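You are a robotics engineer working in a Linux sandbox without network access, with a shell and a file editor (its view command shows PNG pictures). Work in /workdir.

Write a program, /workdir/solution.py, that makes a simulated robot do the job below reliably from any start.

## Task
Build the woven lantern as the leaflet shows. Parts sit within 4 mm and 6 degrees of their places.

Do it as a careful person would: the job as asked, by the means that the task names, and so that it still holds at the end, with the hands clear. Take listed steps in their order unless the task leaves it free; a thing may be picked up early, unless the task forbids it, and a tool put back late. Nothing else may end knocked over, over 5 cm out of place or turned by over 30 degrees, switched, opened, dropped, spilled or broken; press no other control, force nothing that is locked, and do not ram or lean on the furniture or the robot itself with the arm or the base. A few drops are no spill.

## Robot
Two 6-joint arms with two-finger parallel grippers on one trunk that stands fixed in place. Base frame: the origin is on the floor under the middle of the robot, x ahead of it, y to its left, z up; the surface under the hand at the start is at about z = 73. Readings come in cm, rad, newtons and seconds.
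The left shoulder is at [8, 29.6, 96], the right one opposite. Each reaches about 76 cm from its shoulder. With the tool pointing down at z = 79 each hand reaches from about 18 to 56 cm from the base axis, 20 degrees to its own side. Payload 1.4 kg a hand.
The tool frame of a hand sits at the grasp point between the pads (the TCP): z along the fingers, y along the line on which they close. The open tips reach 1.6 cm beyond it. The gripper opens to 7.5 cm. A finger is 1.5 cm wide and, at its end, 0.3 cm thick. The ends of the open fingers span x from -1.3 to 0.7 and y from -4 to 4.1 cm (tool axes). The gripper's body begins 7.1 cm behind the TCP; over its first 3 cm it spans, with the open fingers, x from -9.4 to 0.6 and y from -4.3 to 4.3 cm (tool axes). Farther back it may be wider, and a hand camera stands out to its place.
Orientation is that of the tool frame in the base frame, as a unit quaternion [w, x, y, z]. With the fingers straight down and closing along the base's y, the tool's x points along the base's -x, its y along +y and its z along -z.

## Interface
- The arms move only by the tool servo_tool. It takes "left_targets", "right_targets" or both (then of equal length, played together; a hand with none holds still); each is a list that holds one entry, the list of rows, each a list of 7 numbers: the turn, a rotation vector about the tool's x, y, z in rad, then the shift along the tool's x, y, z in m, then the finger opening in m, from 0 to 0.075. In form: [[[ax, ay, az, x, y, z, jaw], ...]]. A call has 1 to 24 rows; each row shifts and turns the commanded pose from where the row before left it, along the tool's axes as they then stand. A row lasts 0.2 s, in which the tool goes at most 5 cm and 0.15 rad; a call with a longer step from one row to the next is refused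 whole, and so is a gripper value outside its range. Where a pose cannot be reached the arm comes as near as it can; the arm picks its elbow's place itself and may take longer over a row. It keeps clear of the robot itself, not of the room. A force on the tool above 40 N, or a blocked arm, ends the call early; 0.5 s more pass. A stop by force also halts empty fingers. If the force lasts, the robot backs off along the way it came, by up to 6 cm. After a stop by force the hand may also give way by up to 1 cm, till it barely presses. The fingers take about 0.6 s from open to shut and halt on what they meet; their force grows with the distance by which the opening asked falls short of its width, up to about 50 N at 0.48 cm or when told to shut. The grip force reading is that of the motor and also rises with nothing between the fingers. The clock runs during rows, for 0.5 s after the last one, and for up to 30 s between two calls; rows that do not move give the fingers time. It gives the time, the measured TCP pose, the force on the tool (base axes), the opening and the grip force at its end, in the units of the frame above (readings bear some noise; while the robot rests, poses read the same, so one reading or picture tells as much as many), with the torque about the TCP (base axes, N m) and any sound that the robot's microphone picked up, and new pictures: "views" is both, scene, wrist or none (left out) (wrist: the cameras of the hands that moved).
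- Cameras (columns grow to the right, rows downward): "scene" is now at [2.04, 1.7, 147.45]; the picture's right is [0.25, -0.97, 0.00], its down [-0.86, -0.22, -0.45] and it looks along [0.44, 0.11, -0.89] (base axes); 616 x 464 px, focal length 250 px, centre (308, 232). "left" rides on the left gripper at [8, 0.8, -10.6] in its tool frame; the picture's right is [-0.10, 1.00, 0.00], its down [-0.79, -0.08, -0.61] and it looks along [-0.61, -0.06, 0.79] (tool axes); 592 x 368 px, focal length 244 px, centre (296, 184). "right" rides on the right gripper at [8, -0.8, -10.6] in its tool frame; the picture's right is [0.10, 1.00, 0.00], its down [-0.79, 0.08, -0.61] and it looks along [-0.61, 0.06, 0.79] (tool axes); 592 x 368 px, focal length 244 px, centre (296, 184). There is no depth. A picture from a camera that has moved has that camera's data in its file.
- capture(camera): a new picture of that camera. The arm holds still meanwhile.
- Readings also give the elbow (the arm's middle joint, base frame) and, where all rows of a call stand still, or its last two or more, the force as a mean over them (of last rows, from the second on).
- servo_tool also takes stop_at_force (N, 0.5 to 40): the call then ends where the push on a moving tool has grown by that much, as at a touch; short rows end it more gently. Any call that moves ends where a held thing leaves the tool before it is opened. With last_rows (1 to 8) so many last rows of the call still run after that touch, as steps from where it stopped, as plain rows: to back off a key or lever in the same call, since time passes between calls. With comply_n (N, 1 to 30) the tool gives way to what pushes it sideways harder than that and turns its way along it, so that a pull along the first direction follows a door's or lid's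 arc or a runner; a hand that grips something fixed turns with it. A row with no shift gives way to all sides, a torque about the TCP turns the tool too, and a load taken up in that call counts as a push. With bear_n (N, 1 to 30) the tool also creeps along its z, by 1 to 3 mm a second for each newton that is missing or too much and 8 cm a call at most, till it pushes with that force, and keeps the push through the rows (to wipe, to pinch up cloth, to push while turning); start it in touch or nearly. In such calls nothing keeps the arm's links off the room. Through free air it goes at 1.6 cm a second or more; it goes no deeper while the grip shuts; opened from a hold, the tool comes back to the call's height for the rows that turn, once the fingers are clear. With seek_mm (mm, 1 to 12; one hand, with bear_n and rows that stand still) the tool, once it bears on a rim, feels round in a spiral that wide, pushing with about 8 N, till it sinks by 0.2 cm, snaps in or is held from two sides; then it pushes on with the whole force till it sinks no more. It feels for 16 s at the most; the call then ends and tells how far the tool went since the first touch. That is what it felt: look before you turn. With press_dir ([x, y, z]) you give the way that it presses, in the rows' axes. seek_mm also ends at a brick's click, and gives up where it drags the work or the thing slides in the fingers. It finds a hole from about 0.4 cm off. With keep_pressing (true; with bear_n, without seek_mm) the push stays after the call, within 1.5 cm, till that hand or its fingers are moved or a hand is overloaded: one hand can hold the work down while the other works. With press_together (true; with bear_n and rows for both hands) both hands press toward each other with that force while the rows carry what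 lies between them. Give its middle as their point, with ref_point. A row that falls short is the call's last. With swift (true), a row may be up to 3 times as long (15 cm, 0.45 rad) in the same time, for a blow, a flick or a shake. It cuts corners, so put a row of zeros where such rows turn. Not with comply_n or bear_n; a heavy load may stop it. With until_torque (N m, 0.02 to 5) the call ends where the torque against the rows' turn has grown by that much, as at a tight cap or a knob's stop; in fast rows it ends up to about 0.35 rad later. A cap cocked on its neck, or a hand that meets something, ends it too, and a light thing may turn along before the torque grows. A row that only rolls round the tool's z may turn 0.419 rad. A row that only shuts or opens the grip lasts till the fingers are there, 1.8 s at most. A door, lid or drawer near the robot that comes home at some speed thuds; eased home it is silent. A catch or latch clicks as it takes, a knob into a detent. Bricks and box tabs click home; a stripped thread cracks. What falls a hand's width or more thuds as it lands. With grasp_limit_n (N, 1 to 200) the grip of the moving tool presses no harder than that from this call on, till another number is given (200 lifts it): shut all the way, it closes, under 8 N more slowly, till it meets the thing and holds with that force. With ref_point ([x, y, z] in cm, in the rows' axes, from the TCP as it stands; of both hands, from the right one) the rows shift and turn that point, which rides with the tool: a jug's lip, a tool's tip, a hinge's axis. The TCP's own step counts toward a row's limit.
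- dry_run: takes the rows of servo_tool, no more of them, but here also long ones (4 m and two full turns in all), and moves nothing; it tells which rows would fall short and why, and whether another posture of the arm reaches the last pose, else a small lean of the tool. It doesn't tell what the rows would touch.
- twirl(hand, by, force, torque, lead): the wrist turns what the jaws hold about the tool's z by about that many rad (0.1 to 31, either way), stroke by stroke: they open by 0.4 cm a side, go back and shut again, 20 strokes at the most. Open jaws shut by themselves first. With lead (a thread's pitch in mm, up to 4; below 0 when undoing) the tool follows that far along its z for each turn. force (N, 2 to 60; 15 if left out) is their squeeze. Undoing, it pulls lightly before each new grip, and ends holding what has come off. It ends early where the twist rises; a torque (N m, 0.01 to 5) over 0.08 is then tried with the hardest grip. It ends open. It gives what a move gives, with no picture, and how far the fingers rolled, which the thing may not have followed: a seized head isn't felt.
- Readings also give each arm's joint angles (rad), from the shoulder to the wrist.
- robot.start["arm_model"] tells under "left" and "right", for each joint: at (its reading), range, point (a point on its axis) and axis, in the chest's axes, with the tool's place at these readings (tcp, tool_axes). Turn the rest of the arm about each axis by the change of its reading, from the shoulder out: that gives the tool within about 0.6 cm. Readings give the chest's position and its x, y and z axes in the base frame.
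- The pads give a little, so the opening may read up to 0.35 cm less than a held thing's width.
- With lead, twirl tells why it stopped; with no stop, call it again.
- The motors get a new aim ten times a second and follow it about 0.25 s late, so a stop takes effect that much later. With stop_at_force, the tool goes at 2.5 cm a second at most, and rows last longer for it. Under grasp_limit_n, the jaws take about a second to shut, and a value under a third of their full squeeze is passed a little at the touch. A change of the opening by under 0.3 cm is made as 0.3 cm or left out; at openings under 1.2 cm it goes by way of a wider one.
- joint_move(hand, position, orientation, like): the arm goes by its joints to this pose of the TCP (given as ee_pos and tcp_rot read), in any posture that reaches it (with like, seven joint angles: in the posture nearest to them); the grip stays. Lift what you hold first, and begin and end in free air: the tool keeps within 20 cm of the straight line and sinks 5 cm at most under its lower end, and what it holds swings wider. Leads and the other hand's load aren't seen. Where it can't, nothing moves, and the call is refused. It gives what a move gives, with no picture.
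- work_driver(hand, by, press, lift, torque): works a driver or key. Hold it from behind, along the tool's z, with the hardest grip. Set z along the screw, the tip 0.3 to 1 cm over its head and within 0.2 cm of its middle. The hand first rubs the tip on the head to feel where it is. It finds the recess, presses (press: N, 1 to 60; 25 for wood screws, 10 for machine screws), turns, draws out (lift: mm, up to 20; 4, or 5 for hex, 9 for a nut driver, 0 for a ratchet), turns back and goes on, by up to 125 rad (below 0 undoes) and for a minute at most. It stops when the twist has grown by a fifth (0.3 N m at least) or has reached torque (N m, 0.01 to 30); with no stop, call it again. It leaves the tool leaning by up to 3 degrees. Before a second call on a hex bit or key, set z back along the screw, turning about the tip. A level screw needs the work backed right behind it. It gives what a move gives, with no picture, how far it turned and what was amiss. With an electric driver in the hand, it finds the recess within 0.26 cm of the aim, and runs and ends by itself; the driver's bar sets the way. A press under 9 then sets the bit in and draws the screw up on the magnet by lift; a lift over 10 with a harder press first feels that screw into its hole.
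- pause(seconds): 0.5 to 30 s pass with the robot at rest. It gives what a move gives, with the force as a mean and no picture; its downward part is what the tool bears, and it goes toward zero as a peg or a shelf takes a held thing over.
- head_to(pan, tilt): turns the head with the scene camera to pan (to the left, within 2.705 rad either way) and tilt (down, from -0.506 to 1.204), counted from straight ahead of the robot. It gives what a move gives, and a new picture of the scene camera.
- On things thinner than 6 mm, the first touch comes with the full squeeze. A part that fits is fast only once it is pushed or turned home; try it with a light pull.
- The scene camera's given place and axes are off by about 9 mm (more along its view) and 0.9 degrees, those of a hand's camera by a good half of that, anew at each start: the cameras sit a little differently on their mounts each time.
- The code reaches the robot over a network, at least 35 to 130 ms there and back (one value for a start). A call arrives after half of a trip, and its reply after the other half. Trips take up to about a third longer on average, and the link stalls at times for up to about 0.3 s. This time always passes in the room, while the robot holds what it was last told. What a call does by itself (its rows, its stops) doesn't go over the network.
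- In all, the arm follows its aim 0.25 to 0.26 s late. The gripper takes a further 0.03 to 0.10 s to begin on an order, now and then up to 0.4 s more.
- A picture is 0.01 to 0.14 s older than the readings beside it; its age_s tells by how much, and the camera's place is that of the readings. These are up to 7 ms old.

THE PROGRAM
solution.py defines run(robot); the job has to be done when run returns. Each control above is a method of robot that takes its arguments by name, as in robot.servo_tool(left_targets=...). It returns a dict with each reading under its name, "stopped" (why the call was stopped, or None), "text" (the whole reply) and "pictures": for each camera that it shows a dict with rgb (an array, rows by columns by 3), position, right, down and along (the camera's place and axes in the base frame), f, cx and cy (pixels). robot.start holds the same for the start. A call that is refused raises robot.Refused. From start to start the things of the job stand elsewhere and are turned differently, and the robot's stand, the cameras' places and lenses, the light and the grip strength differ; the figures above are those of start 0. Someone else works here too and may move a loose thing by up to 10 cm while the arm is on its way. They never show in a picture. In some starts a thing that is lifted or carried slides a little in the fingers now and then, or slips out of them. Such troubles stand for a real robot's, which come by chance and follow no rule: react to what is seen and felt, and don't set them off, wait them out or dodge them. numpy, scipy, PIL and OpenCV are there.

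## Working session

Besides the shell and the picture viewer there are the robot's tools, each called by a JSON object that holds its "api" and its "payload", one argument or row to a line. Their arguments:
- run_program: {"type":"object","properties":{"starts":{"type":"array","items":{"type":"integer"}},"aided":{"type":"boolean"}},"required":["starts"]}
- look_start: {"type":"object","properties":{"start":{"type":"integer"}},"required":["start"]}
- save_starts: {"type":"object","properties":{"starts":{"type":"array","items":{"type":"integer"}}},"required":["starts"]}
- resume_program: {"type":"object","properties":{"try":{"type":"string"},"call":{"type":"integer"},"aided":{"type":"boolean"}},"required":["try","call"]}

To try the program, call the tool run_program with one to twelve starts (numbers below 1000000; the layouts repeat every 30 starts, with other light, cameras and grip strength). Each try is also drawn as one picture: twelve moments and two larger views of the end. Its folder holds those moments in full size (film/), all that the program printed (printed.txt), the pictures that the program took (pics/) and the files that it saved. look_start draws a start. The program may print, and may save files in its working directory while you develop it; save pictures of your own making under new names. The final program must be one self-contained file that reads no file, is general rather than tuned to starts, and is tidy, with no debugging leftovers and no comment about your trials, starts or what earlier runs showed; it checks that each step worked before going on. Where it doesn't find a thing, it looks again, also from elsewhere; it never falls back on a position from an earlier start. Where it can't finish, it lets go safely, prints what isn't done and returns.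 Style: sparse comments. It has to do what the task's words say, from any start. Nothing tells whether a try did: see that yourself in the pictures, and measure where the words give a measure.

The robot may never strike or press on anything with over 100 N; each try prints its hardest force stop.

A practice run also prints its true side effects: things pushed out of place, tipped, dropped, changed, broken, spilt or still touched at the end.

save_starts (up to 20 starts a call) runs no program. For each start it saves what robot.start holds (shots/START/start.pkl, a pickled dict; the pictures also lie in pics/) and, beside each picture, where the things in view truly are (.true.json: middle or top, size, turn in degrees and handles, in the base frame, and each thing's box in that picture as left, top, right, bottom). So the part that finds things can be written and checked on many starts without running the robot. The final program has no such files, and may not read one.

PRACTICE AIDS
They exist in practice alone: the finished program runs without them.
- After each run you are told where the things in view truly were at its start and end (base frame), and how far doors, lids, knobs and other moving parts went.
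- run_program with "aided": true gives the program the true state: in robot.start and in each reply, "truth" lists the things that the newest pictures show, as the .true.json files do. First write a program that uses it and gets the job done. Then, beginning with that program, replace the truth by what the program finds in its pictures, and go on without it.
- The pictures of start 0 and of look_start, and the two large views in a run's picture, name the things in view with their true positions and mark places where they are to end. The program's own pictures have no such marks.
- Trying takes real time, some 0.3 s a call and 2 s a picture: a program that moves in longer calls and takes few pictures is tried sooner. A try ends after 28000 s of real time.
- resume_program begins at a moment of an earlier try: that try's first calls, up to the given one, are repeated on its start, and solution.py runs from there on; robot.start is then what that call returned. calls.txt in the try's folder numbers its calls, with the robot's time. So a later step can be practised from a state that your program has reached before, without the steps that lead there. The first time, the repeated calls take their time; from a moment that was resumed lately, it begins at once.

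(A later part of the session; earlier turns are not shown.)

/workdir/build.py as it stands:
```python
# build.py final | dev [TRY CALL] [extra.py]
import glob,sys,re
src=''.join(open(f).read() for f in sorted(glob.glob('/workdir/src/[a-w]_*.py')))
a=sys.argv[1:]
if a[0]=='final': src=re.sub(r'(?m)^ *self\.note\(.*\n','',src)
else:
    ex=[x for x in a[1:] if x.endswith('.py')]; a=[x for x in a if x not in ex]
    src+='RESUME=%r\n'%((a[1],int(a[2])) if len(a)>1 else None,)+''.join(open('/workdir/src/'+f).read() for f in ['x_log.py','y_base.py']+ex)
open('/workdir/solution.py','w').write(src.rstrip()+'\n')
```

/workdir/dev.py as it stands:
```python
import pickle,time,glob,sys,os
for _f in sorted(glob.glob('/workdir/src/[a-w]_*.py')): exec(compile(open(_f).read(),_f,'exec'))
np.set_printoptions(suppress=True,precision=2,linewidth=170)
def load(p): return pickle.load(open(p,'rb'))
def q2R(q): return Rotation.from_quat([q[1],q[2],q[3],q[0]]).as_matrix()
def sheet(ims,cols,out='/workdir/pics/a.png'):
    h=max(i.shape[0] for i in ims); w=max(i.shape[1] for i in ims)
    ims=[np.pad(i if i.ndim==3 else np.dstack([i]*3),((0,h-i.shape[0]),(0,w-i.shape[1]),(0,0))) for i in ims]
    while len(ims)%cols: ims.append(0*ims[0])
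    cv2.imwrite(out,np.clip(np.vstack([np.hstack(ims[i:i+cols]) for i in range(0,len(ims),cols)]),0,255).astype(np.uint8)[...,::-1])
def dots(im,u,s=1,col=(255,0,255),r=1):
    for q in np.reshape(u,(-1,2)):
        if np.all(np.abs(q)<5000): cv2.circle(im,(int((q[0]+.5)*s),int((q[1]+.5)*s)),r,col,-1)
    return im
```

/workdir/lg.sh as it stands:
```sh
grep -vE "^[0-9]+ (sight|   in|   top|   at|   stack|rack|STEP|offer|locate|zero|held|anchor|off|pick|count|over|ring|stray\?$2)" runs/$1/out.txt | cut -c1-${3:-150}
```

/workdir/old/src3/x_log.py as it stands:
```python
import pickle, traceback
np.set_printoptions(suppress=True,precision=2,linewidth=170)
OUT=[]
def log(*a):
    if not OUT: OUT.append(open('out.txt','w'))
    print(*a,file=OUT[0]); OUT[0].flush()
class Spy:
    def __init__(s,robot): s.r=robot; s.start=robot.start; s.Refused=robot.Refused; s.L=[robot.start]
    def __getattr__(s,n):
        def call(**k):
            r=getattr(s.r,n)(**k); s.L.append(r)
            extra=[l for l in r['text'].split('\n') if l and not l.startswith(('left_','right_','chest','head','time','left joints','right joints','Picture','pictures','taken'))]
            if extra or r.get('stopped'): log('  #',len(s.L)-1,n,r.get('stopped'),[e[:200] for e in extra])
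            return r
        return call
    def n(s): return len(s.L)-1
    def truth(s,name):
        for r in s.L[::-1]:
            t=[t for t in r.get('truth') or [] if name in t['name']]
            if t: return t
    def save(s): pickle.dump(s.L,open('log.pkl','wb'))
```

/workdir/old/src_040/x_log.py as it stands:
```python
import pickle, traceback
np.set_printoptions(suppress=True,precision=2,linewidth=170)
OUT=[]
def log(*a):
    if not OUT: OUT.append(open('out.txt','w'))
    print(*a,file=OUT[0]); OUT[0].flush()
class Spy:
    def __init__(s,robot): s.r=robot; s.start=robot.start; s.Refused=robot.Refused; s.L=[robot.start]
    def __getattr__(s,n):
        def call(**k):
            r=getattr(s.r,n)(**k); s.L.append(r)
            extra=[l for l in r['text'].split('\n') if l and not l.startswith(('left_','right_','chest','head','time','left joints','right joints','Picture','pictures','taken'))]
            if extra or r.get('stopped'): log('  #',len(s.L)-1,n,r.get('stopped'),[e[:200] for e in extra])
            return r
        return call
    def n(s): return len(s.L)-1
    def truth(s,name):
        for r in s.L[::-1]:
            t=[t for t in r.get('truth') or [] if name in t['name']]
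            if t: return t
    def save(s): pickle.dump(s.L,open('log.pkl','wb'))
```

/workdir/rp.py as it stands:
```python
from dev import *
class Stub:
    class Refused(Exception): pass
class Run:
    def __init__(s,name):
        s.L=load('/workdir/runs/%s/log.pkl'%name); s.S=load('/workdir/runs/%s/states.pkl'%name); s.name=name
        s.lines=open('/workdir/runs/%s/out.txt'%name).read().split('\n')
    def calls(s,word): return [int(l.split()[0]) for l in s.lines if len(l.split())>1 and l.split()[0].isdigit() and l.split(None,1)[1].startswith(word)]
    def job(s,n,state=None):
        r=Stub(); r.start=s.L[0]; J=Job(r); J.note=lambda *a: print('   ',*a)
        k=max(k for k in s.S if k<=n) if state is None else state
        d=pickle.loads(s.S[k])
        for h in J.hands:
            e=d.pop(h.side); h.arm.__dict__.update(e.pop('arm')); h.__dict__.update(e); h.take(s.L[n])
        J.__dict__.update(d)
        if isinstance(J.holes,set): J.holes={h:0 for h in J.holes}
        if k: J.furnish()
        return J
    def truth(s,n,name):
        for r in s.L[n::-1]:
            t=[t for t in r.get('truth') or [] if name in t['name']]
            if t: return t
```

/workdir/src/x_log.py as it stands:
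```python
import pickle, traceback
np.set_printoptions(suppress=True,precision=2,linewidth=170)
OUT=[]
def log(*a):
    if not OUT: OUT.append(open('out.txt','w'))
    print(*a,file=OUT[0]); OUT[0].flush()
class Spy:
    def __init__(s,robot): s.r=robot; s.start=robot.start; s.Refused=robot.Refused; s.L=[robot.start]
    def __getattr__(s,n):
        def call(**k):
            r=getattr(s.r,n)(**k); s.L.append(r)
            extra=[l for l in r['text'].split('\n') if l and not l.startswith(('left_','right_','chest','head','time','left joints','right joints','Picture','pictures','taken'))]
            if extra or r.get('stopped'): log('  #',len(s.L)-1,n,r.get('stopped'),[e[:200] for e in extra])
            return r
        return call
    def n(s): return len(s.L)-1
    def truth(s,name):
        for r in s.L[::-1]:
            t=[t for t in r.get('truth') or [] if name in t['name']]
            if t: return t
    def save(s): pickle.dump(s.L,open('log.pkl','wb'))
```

{"api": "run_program", "payload": {
  "starts": [126,133,136,139],
  "aided": true
}}

```text
start 126: the program ran to its end; ended at 1357 s after 609 calls; force stops 0; side effects: none; picture: runs/044_start126/film.png
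truly, at the start (base frame, cm): drilled lantern foot middle [41.8, 13.3, 74.5], turned 84.0 degrees; battery candle middle [27.1, 11.9, 76.3], turned 164.0 degrees; cane rib middle [40.5, -6.7, 82.5], turned 90.0 degrees; cane rib middle [40.5, -10.9, 82.5], turned 90.0 degrees; cane rib middle [40.5, -15.1, 82.5], turned 90.0 degrees; cane rib middle [40.5, -19.3, 82.5], turned 90.0 degrees; cane rib middle [45.5, -6.7, 82.5], turned 90.0 degrees; cane rib middle [45.5, -10.9, 82.5], turned 90.0 degrees; cane rib middle [45.5, -15.1, 82.5], turned 90.0 degrees; cane rib middle [45.5, -19.3, 82.5], turned 90.0 degrees; black lantern band middle [27.9, 50.1, 74.5], turned -107.0 degrees; wide openwork band middle [46.0, 30.7, 74.5], turned -178.0 degrees; striped lantern band middle [36.0, -32.2, 74.5], turned 50.0 degrees; narrow openwork band middle [49.9, 49.7, 74.5], turned 28.0 degrees; red lantern band middle [24.8, 28.6, 74.5], turned -81.0 degrees; black lantern crown middle [24.0, -9.2, 74.3], turned 166.0 degrees
truly, at the end (base frame, cm): drilled lantern foot middle [41.7, 13.3, 74.5], turned 85.0 degrees; battery candle middle [41.8, 13.3, 78.5], turned -155.0 degrees; cane rib middle [41.4, 8.8, 82.5], turned 28.0 degrees; cane rib middle [44.7, 9.9, 82.5], turned -16.0 degrees; cane rib middle [38.8, 16.7, 82.5], turned -61.0 degrees; cane rib middle [42.1, 17.8, 82.5], turned 28.0 degrees; black lantern band middle [41.6, 13.4, 76.6], turned -160.0 degrees; wide openwork band middle [41.8, 13.3, 79.5], turned 160.0 degrees; striped lantern band middle [41.8, 13.2, 82.4], turned 76.0 degrees; narrow openwork band middle [41.7, 13.3, 85.3], turned -24.0 degrees; red lantern band middle [41.8, 13.5, 88.2], turned -163.0 degrees; black lantern crown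 middle [41.7, 13.3, 91.0], turned -140.0 degrees; cream inner hoop middle [26.8, -64.5, 73.7], turned -90.0 degrees
The lantern is built.

start 133: the program ran to its end; ended at 1828 s after 866 calls; force stops 0; side effects: none; picture: runs/044_start133/film.png
truly, at the start (base frame, cm): drilled lantern foot middle [46.6, 19.1, 74.5], turned -96.0 degrees; battery candle middle [38.8, 4.6, 76.3], turned -16.0 degrees; cane rib middle [45.5, -1.7, 82.5], turned 90.0 degrees; cane rib middle [45.5, -5.9, 82.5], turned 90.0 degrees; cane rib middle [45.5, -10.1, 82.5], turned 90.0 degrees; cane rib middle [45.5, -14.3, 82.5], turned 90.0 degrees; cane rib middle [50.5, -1.7, 82.5], turned 90.0 degrees; cane rib middle [50.5, -5.9, 82.5], turned 90.0 degrees; cane rib middle [50.5, -10.1, 82.5], turned 90.0 degrees; cane rib middle [50.5, -14.3, 82.5], turned 90.0 degrees; black lantern band middle [32.1, 56.4, 74.5], turned -103.0 degrees; wide openwork band middle [51.3, 37.0, 74.5], turned -94.0 degrees; striped lantern band middle [31.1, -29.9, 74.5], turned -76.0 degrees; narrow openwork band middle [54.8, 57.7, 74.5], turned 150.0 degrees; red lantern band middle [35.6, 37.7, 74.5], turned -154.0 degrees; black lantern crown middle [27.8, -5.4, 74.3], turned 19.0 degrees
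truly, at the end (base frame, cm): drilled lantern foot middle [46.6, 19.1, 74.5], turned -96.0 degrees; cane rib middle [51.1, 18.4, 82.5], turned 95.0 degrees; cane rib middle [49.5, 15.6, 82.5], turned 118.0 degrees; cane rib middle [47.3, 23.6, 82.5], turned -25.0 degrees; cane rib middle [46.0, 14.5, 82.5], turned -20.0 degrees; cane rib middle [50.3, 21.8, 82.5], turned 118.0 degrees; cane rib middle [42.1, 19.5, 82.5], turned -63.0 degrees; cane rib middle [43.8, 22.6, 82.5], turned -62.0 degrees; cane rib middle [43.2, 16.1, 82.5], turned -84.0 degrees; black lantern band middle [46.8, 19.1, 76.6], turned -162.0 degrees; wide openwork band middle [46.8, 19.3, 79.6], turned -116.0 degrees; striped lantern band middle [46.9, 19.2, 82.5], turned -23.0 degrees; narrow openwork band middle [46.7, 18.8, 85.4], turned 106.0 degrees; red lantern band middle [46.7, 19.2, 88.3], turned -171.0 degrees; black lantern crown middle [56.5, 8.9, 74.3], turned 60.0 degrees; cream inner hoop middle [31.8, -59.5, 73.7], turned -90.0 degrees
Not finished: a pose is out of reach. Ribs missing: 0; parts missing: crown.

start 136: the program ran to its end; ended at 1391 s after 618 calls; force stops 0; side effects: none; picture: runs/044_start136/film.png
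truly, at the start (base frame, cm): drilled lantern foot middle [27.3, 14.3, 74.5], turned 11.0 degrees; battery candle middle [47.5, 3.2, 76.3], turned 95.0 degrees; cane rib middle [40.5, -6.7, 82.5], turned 90.0 degrees; cane rib middle [40.5, -10.9, 82.5], turned 90.0 degrees; cane rib middle [40.5, -15.1, 82.5], turned 90.0 degrees; cane rib middle [40.5, -19.3, 82.5], turned 90.0 degrees; cane rib middle [45.5, -6.7, 82.5], turned 90.0 degrees; cane rib middle [45.5, -10.9, 82.5], turned 90.0 degrees; cane rib middle [45.5, -15.1, 82.5], turned 90.0 degrees; cane rib middle [45.5, -19.3, 82.5], turned 90.0 degrees; black lantern band middle [30.7, 46.7, 74.5], turned 98.0 degrees; wide openwork band middle [47.9, 20.4, 74.5], turned -82.0 degrees; striped lantern band middle [25.8, -22.4, 74.5], turned 110.0 degrees; narrow openwork band middle [52.6, 46.1, 74.5], turned 171.0 degrees; red lantern band middle [30.3, 30.8, 74.5], turned -95.0 degrees; black lantern crown middle [25.1, -1.6, 74.3], turned -2.0 degrees
truly, at the end (base frame, cm): drilled lantern foot middle [27.3, 14.3, 74.5], turned 11.0 degrees; battery candle middle [27.4, 14.3, 78.5], turned 69.0 degrees; cane rib middle [31.1, 11.7, 82.5], turned 67.0 degrees; cane rib middle [28.1, 9.8, 82.5], turned 90.0 degrees; cane rib middle [24.9, 10.3, 82.5], turned -146.0 degrees; cane rib middle [31.8, 15.2, 82.5], turned -124.0 degrees; cane rib middle [26.5, 18.7, 82.5], turned -113.0 degrees; cane rib middle [29.9, 18.0, 82.5], turned -113.0 degrees; black lantern band middle [27.4, 14.3, 76.6], turned 28.0 degrees; wide openwork band middle [27.4, 14.2, 79.5], turned -105.0 degrees; striped lantern band middle [27.4, 14.2, 82.4], turned 145.0 degrees; narrow openwork band middle [27.5, 14.2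, 85.3], turned 123.0 degrees; red lantern band middle [27.4, 14.4, 88.2], turned -127.0 degrees; black lantern crown middle [27.4, 14.1, 91.0], turned 21.0 degrees; cream inner hoop middle [26.8, -64.5, 73.7], turned -90.0 degrees; black outer hoop middle [46.2, -56.5, 73.7], turned -90.0 degrees
The lantern is built.

start 139: the program ran to its end; ended at 1403 s after 696 calls; force stops 0; side effects: none; picture: runs/044_start139/film.png
truly, at the start (base frame, cm): drilled lantern foot middle [35.5, 19.0, 74.5], turned -119.0 degrees; battery candle middle [28.3, -16.9, 76.3], turned 166.0 degrees; cane rib middle [45.5, 3.3, 82.5], turned 90.0 degrees; cane rib middle [45.5, -0.9, 82.5], turned 90.0 degrees; cane rib middle [45.5, -5.1, 82.5], turned 90.0 degrees; cane rib middle [45.5, -9.3, 82.5], turned 90.0 degrees; cane rib middle [50.5, 3.3, 82.5], turned 90.0 degrees; cane rib middle [50.5, -0.9, 82.5], turned 90.0 degrees; cane rib middle [50.5, -5.1, 82.5], turned 90.0 degrees; cane rib middle [50.5, -9.3, 82.5], turned 90.0 degrees; black lantern band middle [32.2, 61.6, 74.5], turned -92.0 degrees; wide openwork band middle [48.4, 38.9, 74.5], turned -94.0 degrees; striped lantern band middle [46.1, -24.5, 74.5], turned 68.0 degrees; narrow openwork band middle [55.5, 63.6, 74.5], turned 170.0 degrees; red lantern band middle [32.2, 41.0, 74.5], turned -81.0 degrees; black lantern crown middle [28.8, -1.3, 74.3], turned -145.0 degrees
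truly, at the end (base frame, cm): drilled lantern foot middle [35.5, 19.0, 74.5], turned -119.0 degrees; battery candle middle [35.6, 19.0, 78.5], turned -153.0 degrees; cane rib middle [39.6, 16.9, 82.5], turned 63.0 degrees; cane rib middle [39.8, 20.3, 82.5], turned 117.0 degrees; cane rib middle [34.4, 23.4, 82.5], turned -108.0 degrees; cane rib middle [36.9, 14.7, 82.5], turned 95.0 degrees; black lantern band middle [35.6, 18.9, 76.6], turned -165.0 degrees; wide openwork band middle [35.6, 18.9, 79.5], turned -128.0 degrees; striped lantern band middle [35.5, 19.0, 82.4], turned 99.0 degrees; narrow openwork band middle [35.5, 19.1, 85.3], turned 105.0 degrees; red lantern band middle [35.5, 18.8, 88.2], turned -140.0 degrees; black lantern crown middle [35.6, 19.0, 91.0], turned -111.0 degrees; cream inner hoop middle [31.8, -54.5, 73.7], turned -90.0 degrees
The lantern is built.
```

```bash
cd /workdir; for r in 126 136 139; do echo == $r; bash lg.sh 044_start$r '|slide|candle|straighten|bearings|foot|survey|push' | cut -c1-110; done; echo == 133; grep -nE "SLIP|TROUBLE" runs/044_start133/out.txt | cut -c1-140
```

```text
== 126
0 SLIPS [('rib', 4, 2, 0.0965249190197246), ('crown', 1, 2, 0.8374951589417556), ('wide openwork band', 1, 2, 
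162 SLIP rib [ 40.11 -10.12  94.49]
163 TROUBLE add_rib Trouble('the rib is not in the fingers') 
176 stray right 0.79 3.76 [ 27.17 -23.37  73.69  36.89  -8.12  73.12]
331 felt 0.6734485491171693
  # 409 servo_tool None ['heard: thud']
409 SLIP wide openwork band [39.11  8.04 95.74]
410 TROUBLE add_ring Trouble('the wide openwork band is not in the fingers') 
582 SLIP crown [40.95 12.75 96.75]
583 TROUBLE add_ring Trouble('the crown is not in the fingers') 
== 136
0 SLIPS [('rib', 2, 2, 0.01677930163151553), ('red band', 1, 2, 0.942440350959721), ('narrow openwork band', 1
65 SLIP rib [ 39.86 -10.31  94.27]
66 TROUBLE add_rib Trouble('the rib is not in the fingers') 
87 stray right 0.64 1.18 [ 35.56 -13.23  74.48  30.92   4.27  74.48]
94 TROUBLE add_rib Trouble('the fingers have missed') 
110 stray right 0.79 1.95 [ 34.68 -13.2   73.61  30.04   4.29  73.61]
451 SLIP narrow openwork band [26.42  9.51 96.99]
452 TROUBLE add_ring Trouble('the narrow openwork band is not in the fingers') 
483 SLIP red band [31.64 16.17 95.61]
484 TROUBLE add_ring Trouble('the red band is not in the fingers') 
== 139
0 SLIPS [('rib', 5, 2, 0.4377616651613022), ('narrow openwork band', 1, 2, 0.21854883147753135), ('striped ban
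  # 173 servo_tool None ['heard: thud, thud']
173 SLIP rib [ 42.31   4.58 100.22]
174 TROUBLE add_rib Trouble('the rib is not in the fingers') 
185 stray left 0.86 5.37 [40.83  4.19 73.4  52.5  18.02 73.4 ]
  # 379 servo_tool None ['heard: thud']
  # 428 servo_tool None ['heard: thud']
428 SLIP striped band [33.57 13.09 95.93]
429 TROUBLE add_ring Trouble('the striped band is not in the fingers') 
  # 468 servo_tool None ['heard: thud']
468 SLIP narrow openwork band [51.02 59.79 98.24]
469 TROUBLE add_ring Trouble('the narrow openwork band is not in the fingers') 
== 133
2:0 SLIPS [('rib', 4, 2, 0.18399738091254014), ('crown', 1, 2, 0.4910795922505874), ('red band', 1, 2, 0.01985770446906565)]
101:138 SLIP rib [ 43.04 -13.2   95.12]
102:139 TROUBLE add_rib Trouble('the rib is not in the fingers') 
108:159 TROUBLE add_rib Trouble('the fingers have missed') 
287:510 SLIP red band [35.48 42.32 81.39]
288:511 TROUBLE add_ring Trouble('the red band is not in the fingers') 
341:775 SLIP crown [ 42.22  10.33 106.34]
342:776 TROUBLE add_ring Trouble('the crown is not in the fingers') 
351:794 TROUBLE add_ring Trouble('the fingers have missed') 
359:813 TROUBLE add_ring Trouble('the fingers have missed') 
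368:832 TROUBLE add_ring Trouble('the fingers have missed') 
375:848 TROUBLE add_ring Trouble('the fingers have missed') 
384:862 TROUBLE add_ring Trouble('a pose is out of reach') 
```

```bash
cd /workdir && sed -n '341,390p' runs/044_start133/out.txt | grep -vE "anchor|foot|survey" | cut -c1-120; python3 - <<'E'
import sys; sys.argv=['x']
from rp import *
R=Run('044_start133'); ims=[]
for n in R.calls('pick')[-5:]:
    side=[l.split()[2] for l in R.lines if l.startswith('%d pick'%n)][0]
    t=R.truth(n,'crown')[0]; print(n,t['centre'],t['tilt'],[(R.L[i][side+'_finger_gap'],round(R.L[i][side+'_contact_force'][2])) for i in range(n+1,n+7)])
    ims.append(R.L[n]['pictures'][side]['rgb'])
sheet(ims[:2],2)
E
```

```text
775 SLIP crown [ 42.22  10.33 106.34]
776 TROUBLE add_ring Trouble('the crown is not in the fingers') 
786 locate left crown [-2.15  0.25  0.07] 0.45998041487451813
787 locate left crown [-0.78  0.96  0.09] 0.5927802539931404
788 locate left crown [ 4.62 -1.6   0.03] 0.36016500828515235
788 fallen crown [57.21  9.07 73.25] [0. 0. 1.] 0.6256669937456497
789 pick left crown [-1.92  0.36  0.03] 0.44 2.7717101659756165 19.999999999999993
794 TROUBLE add_ring Trouble('the fingers have missed') 
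803 locate left crown [-2.54  0.93  0.02] 0.4149874203345355
804 locate left crown [-2.48  0.76  0.07] 0.4452612142064678
806 locate left crown [-1.1   0.15  0.05] 0.6081011118115606
808 pick left crown [-1.84  0.72  0.04] 0.43 15.030463487914778 19.999999999999996
813 TROUBLE add_ring Trouble('the fingers have missed') 
823 locate left crown [ 4.23 -1.78 -0.05] 0.45393442055758304
824 locate left crown [-0.77  0.49  0.24] 0.5408809360928006
826 locate left crown [-0.84 -0.21 -0.03] 0.5790796274226123
826 fallen crown [57.21  9.09 73.36] [-0.  0.  1.] 0.5960268517877693
828 pick left crown [-1.85  0.43  0.03] 0.4 2.790133588971779 20.0
832 TROUBLE add_ring Trouble('the fingers have missed') 
841 locate left crown [-2.58  1.07  0.03] 0.45584107969056314
842 locate left crown [-0.75  1.01  0.1 ] 0.6168867079842258
843 pick left crown [-2.07 -0.07  0.07] 0.42 16.00307743195813 19.999999999999996
848 TROUBLE add_ring Trouble('the fingers have missed') 
858 locate left crown [-3.07  0.58  0.2 ] 0.45133067200432964
859 locate left crown [-1.45  0.81 -0.09] 0.453247217100058
861 locate left crown [-1.29 -0.05  0.16] 0.5999763077513812
861 fallen crown [57.38  9.05 73.34] [0. 0. 1.] 0.6291785959895857
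862 pick left crown [ 0.74 -0.89  0.03] 0.35 2.8180812834774547 19.999999999999996
862 TROUBLE add_ring Trouble('a pose is out of reach') 
789 [56.5, 8.9, 74.3] 180 [(0.59, -1), (0.59, 0), (0.59, 0), (3.18, 0), (0.59, 1), (0.59, -1)]
808 [56.5, 8.9, 74.3] 180 [(0.59, -1), (0.59, 1), (0.59, 0), (3.18, 1), (0.55, 1), (0.55, 0)]
828 [56.5, 8.9, 74.3] 180 [(0.52, -1), (0.52, 0), (3.18, 0), (0.59, 0), (0.59, -1), (0.59, -1)]
843 [56.5, 8.9, 74.3] 180 [(0.59, -1), (0.59, 1), (0.59, 0), (3.18, 1), (0.59, 0), (0.59, -2)]Traceback (most recent call last):
  File "<stdin>", line 6, in <module>
IndexError: list index out of range
```

View /workdir/pics/a.png

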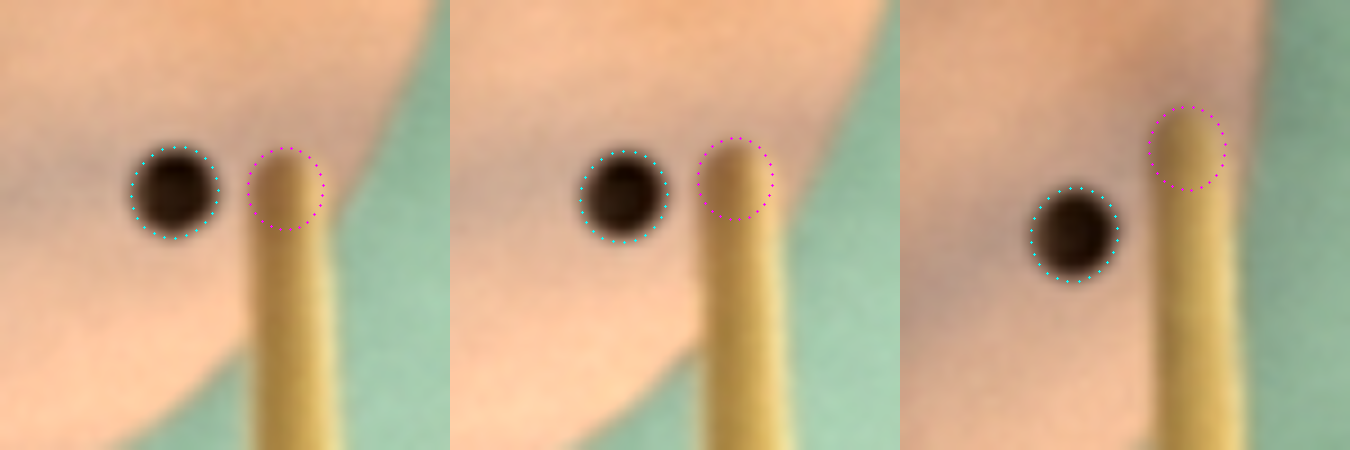

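```bash
cd /workdir && cp -r src old/src_044 && python3 build.py final && python3 -c "import solution" && grep -nE "note|open\(|truth|pickle|log\(|#" solution.py | grep -v "np.log" ; awk 'length>120' solution.py | wc -l; wc -l solution.py; grep -c '"""' solution.py; sed -n '/^class Job/,$p' solution.py
```

```text
122:        self.range[2, 0] = 0.29  # just short of the stretched elbow
741:def in_the_open(P, eye, solids, past):
752:        seen = in_the_open(apply(foot, P + 0.3 * out), view.eye, screens, 0)
768:        outer, inner = (in_the_open(seat[:3, 3] + P + 0.4 * off, view.eye, others, past) for past in (22, 0))
769:        outer &= in_the_open(seat[:3, 3] + P + 0.1 * off, view.eye, others, -1)
1514:                # The rib's reach is in doubt: a touch on the foot beside the hole tells it.
0
1998 solution.py
115
class Job(Sighting, Ribs, Parts):
    def __init__(self, robot):
        self.robot = robot
        self.solids = {"things": box(pose([60, 0, 80]), [45, 70, 12]), "leaflet": box(pose([70, 20, 85]), [15, 40, 15])}
        self.hands = self.left, self.right = Hand(robot, "left", self.solids), Hand(robot, "right", self.solids)
        self.left.other, self.right.other = self.right, self.left
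        self.at, self.slots, self.holes, self.placed = {}, set(range(8)), {}, []
        self.good_grip, self.troubles = True, 0

    def build(self):
        self.attempt(self.get_bearings)
        self.attempt(self.add_candle)
        while len(self.holes) < 8:
            self.attempt(self.add_rib)
        for name in STACK[:-1]:
            self.attempt(self.add_ring, name)
        self.attempt(self.true_ribs)
        self.attempt(self.add_ring, "crown")

    def attempt(self, step, *args):
        for retries in itertools.count():
            self.left.retries = self.right.retries = retries
            try:
                if retries:
                    self.recover()
                return step(*args)
            except Exception as trouble:
                self.troubles += 1
                if retries == 5 or self.troubles > 30:
                    raise Trouble(str(trouble)) from None

    def recover(self):
        """Backs off, and finds out anew where everything is."""
        for hand in self.hands:
            hand.rise(4 * Z)
        if self.left.calibrated:
            for hand in self.hands:
                if hand.holds in SHAPES:
                    self.set_down(hand)
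            if self.left.holds:
                self.hand_over(self.left)
            self.survey()
            self.refind_foot()

    def withdraw(self):
        for hand in self.hands:
            try:
                hand.rise(4 * Z)
                if hand.holds:
                    (self.lay_down_rib if hand.holds == "rib" else self.set_down)(hand)
                hand.park()
            except Exception as trouble:
                print(f"The {hand.side} hand could not be drawn back: {trouble}.")


def run(robot):
    job = Job(robot)
    try:
        job.build()
        askew = sum(abs(slid) > 0.55 for slid in job.holes.values())
        print(f"Not finished: all parts are on, but {askew} ribs stand askew." if askew else "The lantern is built.")
    except Trouble as trouble:
        missing = ", ".join(name for name in ["candle"] + STACK if name not in job.placed) or "none"
        print(f"Not finished: {trouble}. Ribs missing: {8 - len(job.holes)}; parts missing: {missing}.")
    job.withdraw()
```

```bash
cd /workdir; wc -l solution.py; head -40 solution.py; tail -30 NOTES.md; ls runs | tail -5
```

```text
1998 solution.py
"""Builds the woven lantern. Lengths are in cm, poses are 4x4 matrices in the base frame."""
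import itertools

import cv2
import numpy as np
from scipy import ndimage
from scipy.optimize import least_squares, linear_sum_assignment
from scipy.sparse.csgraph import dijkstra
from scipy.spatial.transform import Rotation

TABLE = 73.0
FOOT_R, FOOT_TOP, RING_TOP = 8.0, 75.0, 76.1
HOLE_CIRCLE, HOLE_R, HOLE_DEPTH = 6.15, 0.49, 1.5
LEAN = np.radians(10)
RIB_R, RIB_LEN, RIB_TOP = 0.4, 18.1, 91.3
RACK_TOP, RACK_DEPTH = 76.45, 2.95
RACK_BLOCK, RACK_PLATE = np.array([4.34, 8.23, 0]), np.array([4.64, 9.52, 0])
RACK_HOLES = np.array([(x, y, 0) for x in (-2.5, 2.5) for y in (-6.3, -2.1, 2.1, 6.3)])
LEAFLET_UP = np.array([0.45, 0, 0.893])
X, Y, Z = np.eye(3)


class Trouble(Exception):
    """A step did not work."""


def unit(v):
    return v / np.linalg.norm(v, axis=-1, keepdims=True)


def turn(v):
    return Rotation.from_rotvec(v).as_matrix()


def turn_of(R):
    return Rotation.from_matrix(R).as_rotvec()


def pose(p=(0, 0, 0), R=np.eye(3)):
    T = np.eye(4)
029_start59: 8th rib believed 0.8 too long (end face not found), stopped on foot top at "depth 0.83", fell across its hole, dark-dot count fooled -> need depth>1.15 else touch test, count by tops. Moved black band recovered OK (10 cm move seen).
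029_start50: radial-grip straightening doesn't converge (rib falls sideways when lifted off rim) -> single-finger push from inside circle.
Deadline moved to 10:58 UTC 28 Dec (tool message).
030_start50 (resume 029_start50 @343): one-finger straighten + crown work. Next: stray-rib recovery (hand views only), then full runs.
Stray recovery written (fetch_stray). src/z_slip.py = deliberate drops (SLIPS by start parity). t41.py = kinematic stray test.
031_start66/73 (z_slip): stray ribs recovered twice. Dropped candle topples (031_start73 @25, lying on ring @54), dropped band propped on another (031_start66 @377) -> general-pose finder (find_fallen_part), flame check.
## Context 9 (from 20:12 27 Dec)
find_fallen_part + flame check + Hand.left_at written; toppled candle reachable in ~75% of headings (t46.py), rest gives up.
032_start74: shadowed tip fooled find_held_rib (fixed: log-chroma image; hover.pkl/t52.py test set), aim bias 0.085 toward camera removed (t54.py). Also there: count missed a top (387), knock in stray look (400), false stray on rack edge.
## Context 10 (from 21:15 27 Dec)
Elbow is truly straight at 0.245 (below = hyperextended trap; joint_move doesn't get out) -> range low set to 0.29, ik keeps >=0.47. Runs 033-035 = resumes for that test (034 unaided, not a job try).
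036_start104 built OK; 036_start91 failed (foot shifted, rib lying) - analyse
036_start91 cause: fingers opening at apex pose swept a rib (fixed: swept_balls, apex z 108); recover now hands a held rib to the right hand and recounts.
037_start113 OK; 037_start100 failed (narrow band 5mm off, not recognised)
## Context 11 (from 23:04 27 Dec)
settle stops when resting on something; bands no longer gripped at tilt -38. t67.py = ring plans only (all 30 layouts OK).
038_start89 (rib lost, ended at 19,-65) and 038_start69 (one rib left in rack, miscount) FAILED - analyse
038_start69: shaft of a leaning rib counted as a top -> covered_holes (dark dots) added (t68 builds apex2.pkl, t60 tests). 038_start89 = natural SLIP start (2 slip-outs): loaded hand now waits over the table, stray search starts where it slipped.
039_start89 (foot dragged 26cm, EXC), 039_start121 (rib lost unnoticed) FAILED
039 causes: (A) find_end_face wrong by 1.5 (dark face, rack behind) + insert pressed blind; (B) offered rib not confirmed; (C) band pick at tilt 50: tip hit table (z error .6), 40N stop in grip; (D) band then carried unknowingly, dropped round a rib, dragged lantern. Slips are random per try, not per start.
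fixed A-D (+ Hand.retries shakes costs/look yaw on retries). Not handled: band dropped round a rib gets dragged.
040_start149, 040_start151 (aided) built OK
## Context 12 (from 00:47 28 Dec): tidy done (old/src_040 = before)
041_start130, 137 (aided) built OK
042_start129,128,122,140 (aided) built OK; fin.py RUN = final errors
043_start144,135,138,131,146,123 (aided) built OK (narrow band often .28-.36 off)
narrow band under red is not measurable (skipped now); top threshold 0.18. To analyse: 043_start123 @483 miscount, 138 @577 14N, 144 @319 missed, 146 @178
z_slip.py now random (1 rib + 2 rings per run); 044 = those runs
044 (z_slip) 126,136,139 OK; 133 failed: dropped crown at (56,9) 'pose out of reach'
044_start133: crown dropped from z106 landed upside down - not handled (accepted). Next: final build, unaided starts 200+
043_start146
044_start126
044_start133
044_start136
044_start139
```

```bash
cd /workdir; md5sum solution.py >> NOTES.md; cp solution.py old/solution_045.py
```

```text
(no output)
```

{"api": "run_program", "payload": {
  "starts": [201,205,207,202,222,217],
  "aided": false
}}

```text
start 201: the program ran to its end; ended at 1004 s after 490 calls; force stops 0; side effects: none; picture: runs/045_start201/film.png
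truly, at the start (base frame, cm): drilled lantern foot middle [44.3, 15.0, 74.5], turned 18.0 degrees; battery candle middle [27.6, 10.9, 76.3], turned -116.0 degrees; cane rib middle [40.5, -1.7, 82.5], turned 90.0 degrees; cane rib middle [40.5, -5.9, 82.5], turned 90.0 degrees; cane rib middle [40.5, -10.1, 82.5], turned 90.0 degrees; cane rib middle [40.5, -14.3, 82.5], turned 90.0 degrees; cane rib middle [45.5, -1.7, 82.5], turned 90.0 degrees; cane rib middle [45.5, -5.9, 82.5], turned 90.0 degrees; cane rib middle [45.5, -10.1, 82.5], turned 90.0 degrees; cane rib middle [45.5, -14.3, 82.5], turned 90.0 degrees; black lantern band middle [23.3, 53.5, 74.5], turned -89.0 degrees; wide openwork band middle [45.9, 35.2, 74.5], turned -102.0 degrees; striped lantern band middle [37.3, -30.0, 74.5], turned -41.0 degrees; narrow openwork band middle [47.0, 53.2, 74.5], turned -153.0 degrees; red lantern band middle [22.7, 24.1, 74.5], turned -168.0 degrees; black lantern crown middle [23.8, -2.7, 74.3], turned 137.0 degrees
truly, at the end (base frame, cm): drilled lantern foot middle [44.3, 15.0, 74.5], turned 18.0 degrees; battery candle middle [44.4, 15.0, 78.5], turned -70.0 degrees; cane rib middle [48.3, 12.9, 82.5], turned 74.0 degrees; cane rib middle [48.6, 16.5, 82.5], turned 119.0 degrees; cane rib middle [42.8, 19.3, 82.5], turned 120.0 degrees; cane rib middle [45.7, 10.7, 82.5], turned 97.0 degrees; cane rib middle [42.3, 11.0, 82.5], turned 75.0 degrees; cane rib middle [40.2, 16.9, 82.5], turned -106.0 degrees; black lantern band middle [44.2, 15.0, 76.6], turned -170.0 degrees; wide openwork band middle [44.5, 14.9, 79.5], turned -133.0 degrees; striped lantern band middle [44.3, 15.0, 82.4], turned 0.0 degrees; narrow openwork band middle [44.3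, 14.9, 85.3], turned 155.0 degrees; red lantern band middle [44.3, 14.9, 88.2], turned -117.0 degrees; black lantern crown middle [44.2, 14.9, 91.0], turned -158.0 degrees; cream inner hoop middle [26.8, -59.5, 73.7], turned -90.0 degrees
The lantern is built.

start 205: the program ran to its end; ended at 998 s after 482 calls; force stops 0; side effects: none; picture: runs/045_start205/film.png
truly, at the start (base frame, cm): drilled lantern foot middle [33.2, 15.5, 74.5], turned 17.0 degrees; battery candle middle [49.2, 13.3, 76.3], turned 97.0 degrees; cane rib middle [45.5, -1.7, 82.5], turned 90.0 degrees; cane rib middle [45.5, -5.9, 82.5], turned 90.0 degrees; cane rib middle [45.5, -10.1, 82.5], turned 90.0 degrees; cane rib middle [45.5, -14.3, 82.5], turned 90.0 degrees; cane rib middle [50.5, -1.7, 82.5], turned 90.0 degrees; cane rib middle [50.5, -5.9, 82.5], turned 90.0 degrees; cane rib middle [50.5, -10.1, 82.5], turned 90.0 degrees; cane rib middle [50.5, -14.3, 82.5], turned 90.0 degrees; black lantern band middle [30.5, 52.7, 74.5], turned -87.0 degrees; wide openwork band middle [45.1, 34.8, 74.5], turned 85.0 degrees; striped lantern band middle [41.6, -27.2, 74.5], turned -169.0 degrees; narrow openwork band middle [51.8, 53.3, 74.5], turned -135.0 degrees; red lantern band middle [30.7, 32.9, 74.5], turned 96.0 degrees; black lantern crown middle [33.2, -9.8, 74.3], turned -72.0 degrees
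truly, at the end (base frame, cm): drilled lantern foot middle [33.2, 15.4, 74.5], turned 17.0 degrees; battery candle middle [33.3, 15.5, 78.5], turned 90.0 degrees; cane rib middle [37.6, 16.8, 82.5], turned 117.0 degrees; cane rib middle [31.2, 11.4, 82.5], turned -153.0 degrees; cane rib middle [34.7, 11.1, 82.5], turned 95.0 degrees; cane rib middle [32.0, 19.8, 82.5], turned -130.0 degrees; black lantern band middle [33.3, 15.3, 76.6], turned -161.0 degrees; wide openwork band middle [33.2, 15.4, 79.5], turned 52.0 degrees; striped lantern band middle [33.2, 15.2, 82.4], turned -139.0 degrees; narrow openwork band middle [33.3, 15.3, 85.3], turned 167.0 degrees; red lantern band middle [33.3, 15.4, 88.2], turned 41.0 degrees; black lantern crown middle [33.3, 15.4, 91.0], turned -44.0 degrees; cream inner hoop middle [31.8, -59.5, 73.7], turned -90.0 degrees
The lantern is built.

start 207: the program ran to its end; ended at 1058 s after 494 calls; force stops 0; side effects: none; picture: runs/045_start207/film.png
truly, at the start (base frame, cm): drilled lantern foot middle [46.1, 20.4, 74.5], turned 1.0 degrees; battery candle middle [26.8, 12.2, 76.3], turned 107.0 degrees; cane rib middle [45.5, 3.3, 82.5], turned 90.0 degrees; cane rib middle [45.5, -0.9, 82.5], turned 90.0 degrees; cane rib middle [45.5, -5.1, 82.5], turned 90.0 degrees; cane rib middle [45.5, -9.3, 82.5], turned 90.0 degrees; cane rib middle [50.5, 3.3, 82.5], turned 90.0 degrees; cane rib middle [50.5, -0.9, 82.5], turned 90.0 degrees; cane rib middle [50.5, -5.1, 82.5], turned 90.0 degrees; cane rib middle [50.5, -9.3, 82.5], turned 90.0 degrees; black lantern band middle [30.5, 60.8, 74.5], turned 174.0 degrees; wide openwork band middle [48.5, 40.1, 74.5], turned -90.0 degrees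; striped lantern band middle [35.1, -22.6, 74.5], turned -174.0 degrees; narrow openwork band middle [51.9, 59.6, 74.5], turned 31.0 degrees; red lantern band middle [32.0, 36.5, 74.5], turned 14.0 degrees; black lantern crown middle [29.6, -4.1, 74.3], turned 42.0 degrees
truly, at the end (base frame, cm): drilled lantern foot middle [46.1, 20.4, 74.5], turned 1.0 degrees; battery candle middle [46.2, 20.3, 78.5], turned 146.0 degrees; cane rib middle [49.4, 17.2, 82.5], turned 125.0 degrees; cane rib middle [46.3, 15.8, 82.5], turned -32.0 degrees; cane rib middle [42.8, 23.5, 82.5], turned 10.0 degrees; black lantern band middle [46.1, 20.2, 76.6], turned 112.0 degrees; wide openwork band middle [46.1, 20.4, 79.5], turned -126.0 degrees; striped lantern band middle [46.1, 20.6, 82.4], turned -125.0 degrees; narrow openwork band middle [46.3, 20.3, 85.3], turned -16.0 degrees; red lantern band middle [46.2, 20.3, 88.2], turned -13.0 degrees; black lantern crown middle [46.1, 20.4, 91.0], turned 86.0 degrees; cream inner hoop middle [31.8, -54.5, 73.7], turned -90.0 degrees
The lantern is built.

start 202: the program ran to its end; ended at 835 s after 441 calls; force stops 0; side effects: none; picture: runs/045_start202/film.png
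truly, at the start (base frame, cm): drilled lantern foot middle [43.9, 28.4, 74.5], turned -177.0 degrees; battery candle middle [19.6, 18.0, 76.3], turned -175.0 degrees; cane rib middle [40.5, 8.3, 82.5], turned 90.0 degrees; cane rib middle [40.5, 4.1, 82.5], turned 90.0 degrees; cane rib middle [40.5, -0.1, 82.5], turned 90.0 degrees; cane rib middle [40.5, -4.3, 82.5], turned 90.0 degrees; cane rib middle [45.5, 8.3, 82.5], turned 90.0 degrees; cane rib middle [45.5, 4.1, 82.5], turned 90.0 degrees; cane rib middle [45.5, -0.1, 82.5], turned 90.0 degrees; cane rib middle [45.5, -4.3, 82.5], turned 90.0 degrees; black lantern band middle [28.6, 63.7, 74.5], turned 95.0 degrees; wide openwork band middle [46.6, 50.5, 74.5], turned 80.0 degrees; striped lantern band middle [30.3, -22.4, 74.5], turned -2.0 degrees; narrow openwork band middle [51.4, 67.6, 74.5], turned -55.0 degrees; red lantern band middle [27.4, 43.7, 74.5], turned 5.0 degrees; black lantern crown middle [23.5, -5.5, 74.3], turned -125.0 degrees
truly, at the end (base frame, cm): drilled lantern foot middle [43.9, 28.4, 74.5], turned -177.0 degrees; battery candle middle [43.9, 28.4, 78.5], turned 127.0 degrees; cane rib middle [48.4, 28.6, 82.5], turned 84.0 degrees; cane rib middle [47.2, 25.3, 82.5], turned 126.0 degrees; cane rib middle [44.1, 23.8, 82.5], turned 83.0 degrees; cane rib middle [46.9, 31.8, 82.5], turned 127.0 degrees; cane rib middle [40.6, 31.5, 82.5], turned 127.0 degrees; black lantern band middle [44.0, 28.3, 76.6], turned 21.0 degrees; wide openwork band middle [43.9, 28.3, 79.5], turned 51.0 degrees; striped lantern band middle [43.9, 28.4, 82.4], turned 60.0 degrees; narrow openwork band middle [43.8, 28.4, 85.3], turned -90.0 degrees; red lantern band middle [43.9, 28.4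, 88.2], turned -40.0 degrees; black lantern crown middle [43.9, 28.4, 91.0], turned -40.0 degrees; cream inner hoop middle [26.8, -49.5, 73.7], turned -90.0 degrees; red-rayed woven tray middle [39.0, -70.0, 76.1], turned -90.0 degrees; split rim peg middle [27.0, -84.6, 76.4], turned 0.0 degrees
The lantern is built.

start 222: the program ran to its end; ended at 1136 s after 547 calls; force stops 0; side effects: none; picture: runs/045_start222/film.png
truly, at the start (base frame, cm): drilled lantern foot middle [46.7, 11.3, 74.5], turned -137.0 degrees; battery candle middle [65.9, -12.2, 76.3], turned -57.0 degrees; cane rib middle [45.5, -1.7, 82.5], turned 90.0 degrees; cane rib middle [45.5, -5.9, 82.5], turned 90.0 degrees; cane rib middle [45.5, -10.1, 82.5], turned 90.0 degrees; cane rib middle [45.5, -14.3, 82.5], turned 90.0 degrees; cane rib middle [50.5, -1.7, 82.5], turned 90.0 degrees; cane rib middle [50.5, -5.9, 82.5], turned 90.0 degrees; cane rib middle [50.5, -10.1, 82.5], turned 90.0 degrees; cane rib middle [50.5, -14.3, 82.5], turned 90.0 degrees; black lantern band middle [32.2, 58.3, 74.5], turned -41.0 degrees; wide openwork band middle [53.8, 33.6, 74.5], turned 3.0 degrees; striped lantern band middle [31.6, -28.1, 74.5], turned -141.0 degrees; narrow openwork band middle [60.4, 55.9, 74.5], turned 59.0 degrees; red lantern band middle [35.3, 35.9, 74.5], turned -11.0 degrees; black lantern crown middle [29.3, -7.7, 74.3], turned -68.0 degrees
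truly, at the end (base frame, cm): drilled lantern foot middle [46.7, 11.3, 74.5], turned -137.0 degrees; battery candle middle [46.8, 11.3, 78.5], turned -12.0 degrees; cane rib middle [49.9, 7.9, 82.5], turned 136.0 degrees; cane rib middle [46.6, 6.7, 82.5], turned -113.0 degrees; cane rib middle [43.7, 14.6, 82.5], turned -81.0 degrees; cane rib middle [46.8, 15.9, 82.5], turned -65.0 degrees; black lantern band middle [46.8, 11.1, 76.6], turned -114.0 degrees; wide openwork band middle [46.8, 11.1, 79.5], turned -28.0 degrees; striped lantern band middle [46.9, 11.3, 82.4], turned -100.0 degrees; narrow openwork band middle [46.8, 11.3, 85.3], turned 7.0 degrees; red lantern band middle [46.8, 11.3, 88.2], turned -51.0 degrees; black lantern crown middle [46.8, 11.3, 91.0], turned -34.0 degrees; cream inner hoop middle [31.8, -59.5, 73.7], turned -90.0 degrees
The lantern is built.

start 217: the program ran to its end; ended at 1017 s after 566 calls; force stops 0; side effects: none; picture: runs/045_start217/film.png
truly, at the start (base frame, cm): drilled lantern foot middle [41.4, 17.3, 74.5], turned -72.0 degrees; battery candle middle [23.6, 17.6, 76.3], turned 93.0 degrees; cane rib middle [40.5, 3.3, 82.5], turned 90.0 degrees; cane rib middle [40.5, -0.9, 82.5], turned 90.0 degrees; cane rib middle [40.5, -5.1, 82.5], turned 90.0 degrees; cane rib middle [40.5, -9.3, 82.5], turned 90.0 degrees; cane rib middle [45.5, 3.3, 82.5], turned 90.0 degrees; cane rib middle [45.5, -0.9, 82.5], turned 90.0 degrees; cane rib middle [45.5, -5.1, 82.5], turned 90.0 degrees; cane rib middle [45.5, -9.3, 82.5], turned 90.0 degrees; black lantern band middle [29.3, 61.1, 74.5], turned 167.0 degrees; wide openwork band middle [43.5, 37.6, 74.5], turned -92.0 degrees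; striped lantern band middle [39.7, -21.2, 74.5], turned -159.0 degrees; narrow openwork band middle [64.8, 47.3, 74.5], turned -137.0 degrees; red lantern band middle [26.2, 42.7, 74.5], turned -4.0 degrees; black lantern crown middle [24.0, 27.2, 74.3], turned 9.0 degrees
truly, at the end (base frame, cm): drilled lantern foot middle [41.4, 17.3, 74.5], turned -72.0 degrees; battery candle middle [41.4, 17.3, 78.5], turned 133.0 degrees; cane rib middle [45.4, 15.1, 82.5], turned 74.0 degrees; cane rib middle [45.7, 18.7, 82.5], turned 101.0 degrees; cane rib middle [39.8, 21.6, 82.5], turned 138.0 degrees; cane rib middle [42.7, 12.9, 82.5], turned 96.0 degrees; cane rib middle [39.4, 13.2, 82.5], turned 74.0 degrees; black lantern band middle [41.5, 17.2, 76.6], turned 92.0 degrees; wide openwork band middle [41.5, 17.3, 79.5], turned -125.0 degrees; striped lantern band middle [41.5, 17.3, 82.4], turned -125.0 degrees; narrow openwork band middle [41.4, 17.3, 85.3], turned -175.0 degrees; red lantern band middle [41.3, 17.3, 88.2], turned -66.0 degrees; black lantern crown middle [41.4, 17.2, 91.0], turned 73.0 degrees; cream inner hoop middle [26.8, -54.5, 73.7], turned -90.0 degrees
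The lantern is built.
```

```bash
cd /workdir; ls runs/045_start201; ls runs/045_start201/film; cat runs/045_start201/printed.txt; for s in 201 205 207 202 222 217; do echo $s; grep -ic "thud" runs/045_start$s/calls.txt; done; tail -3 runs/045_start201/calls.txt
```

```text
calls.txt
film
film.png
pics
printed.txt
solution.py
00_0s.png
01_45s.png
02_86s.png
03_120s.png
04_169s.png
05_235s.png
06_338s.png
07_469s.png
08_653s.png
09_751s.png
10_880s.png
11_1004s.png
The lantern is built.
201
0
205
0
207
0
202
0
222
0
217
0
488 1000.9 s servo_tool
489 1002.3 s servo_tool
490 1003.6 s servo_tool
```

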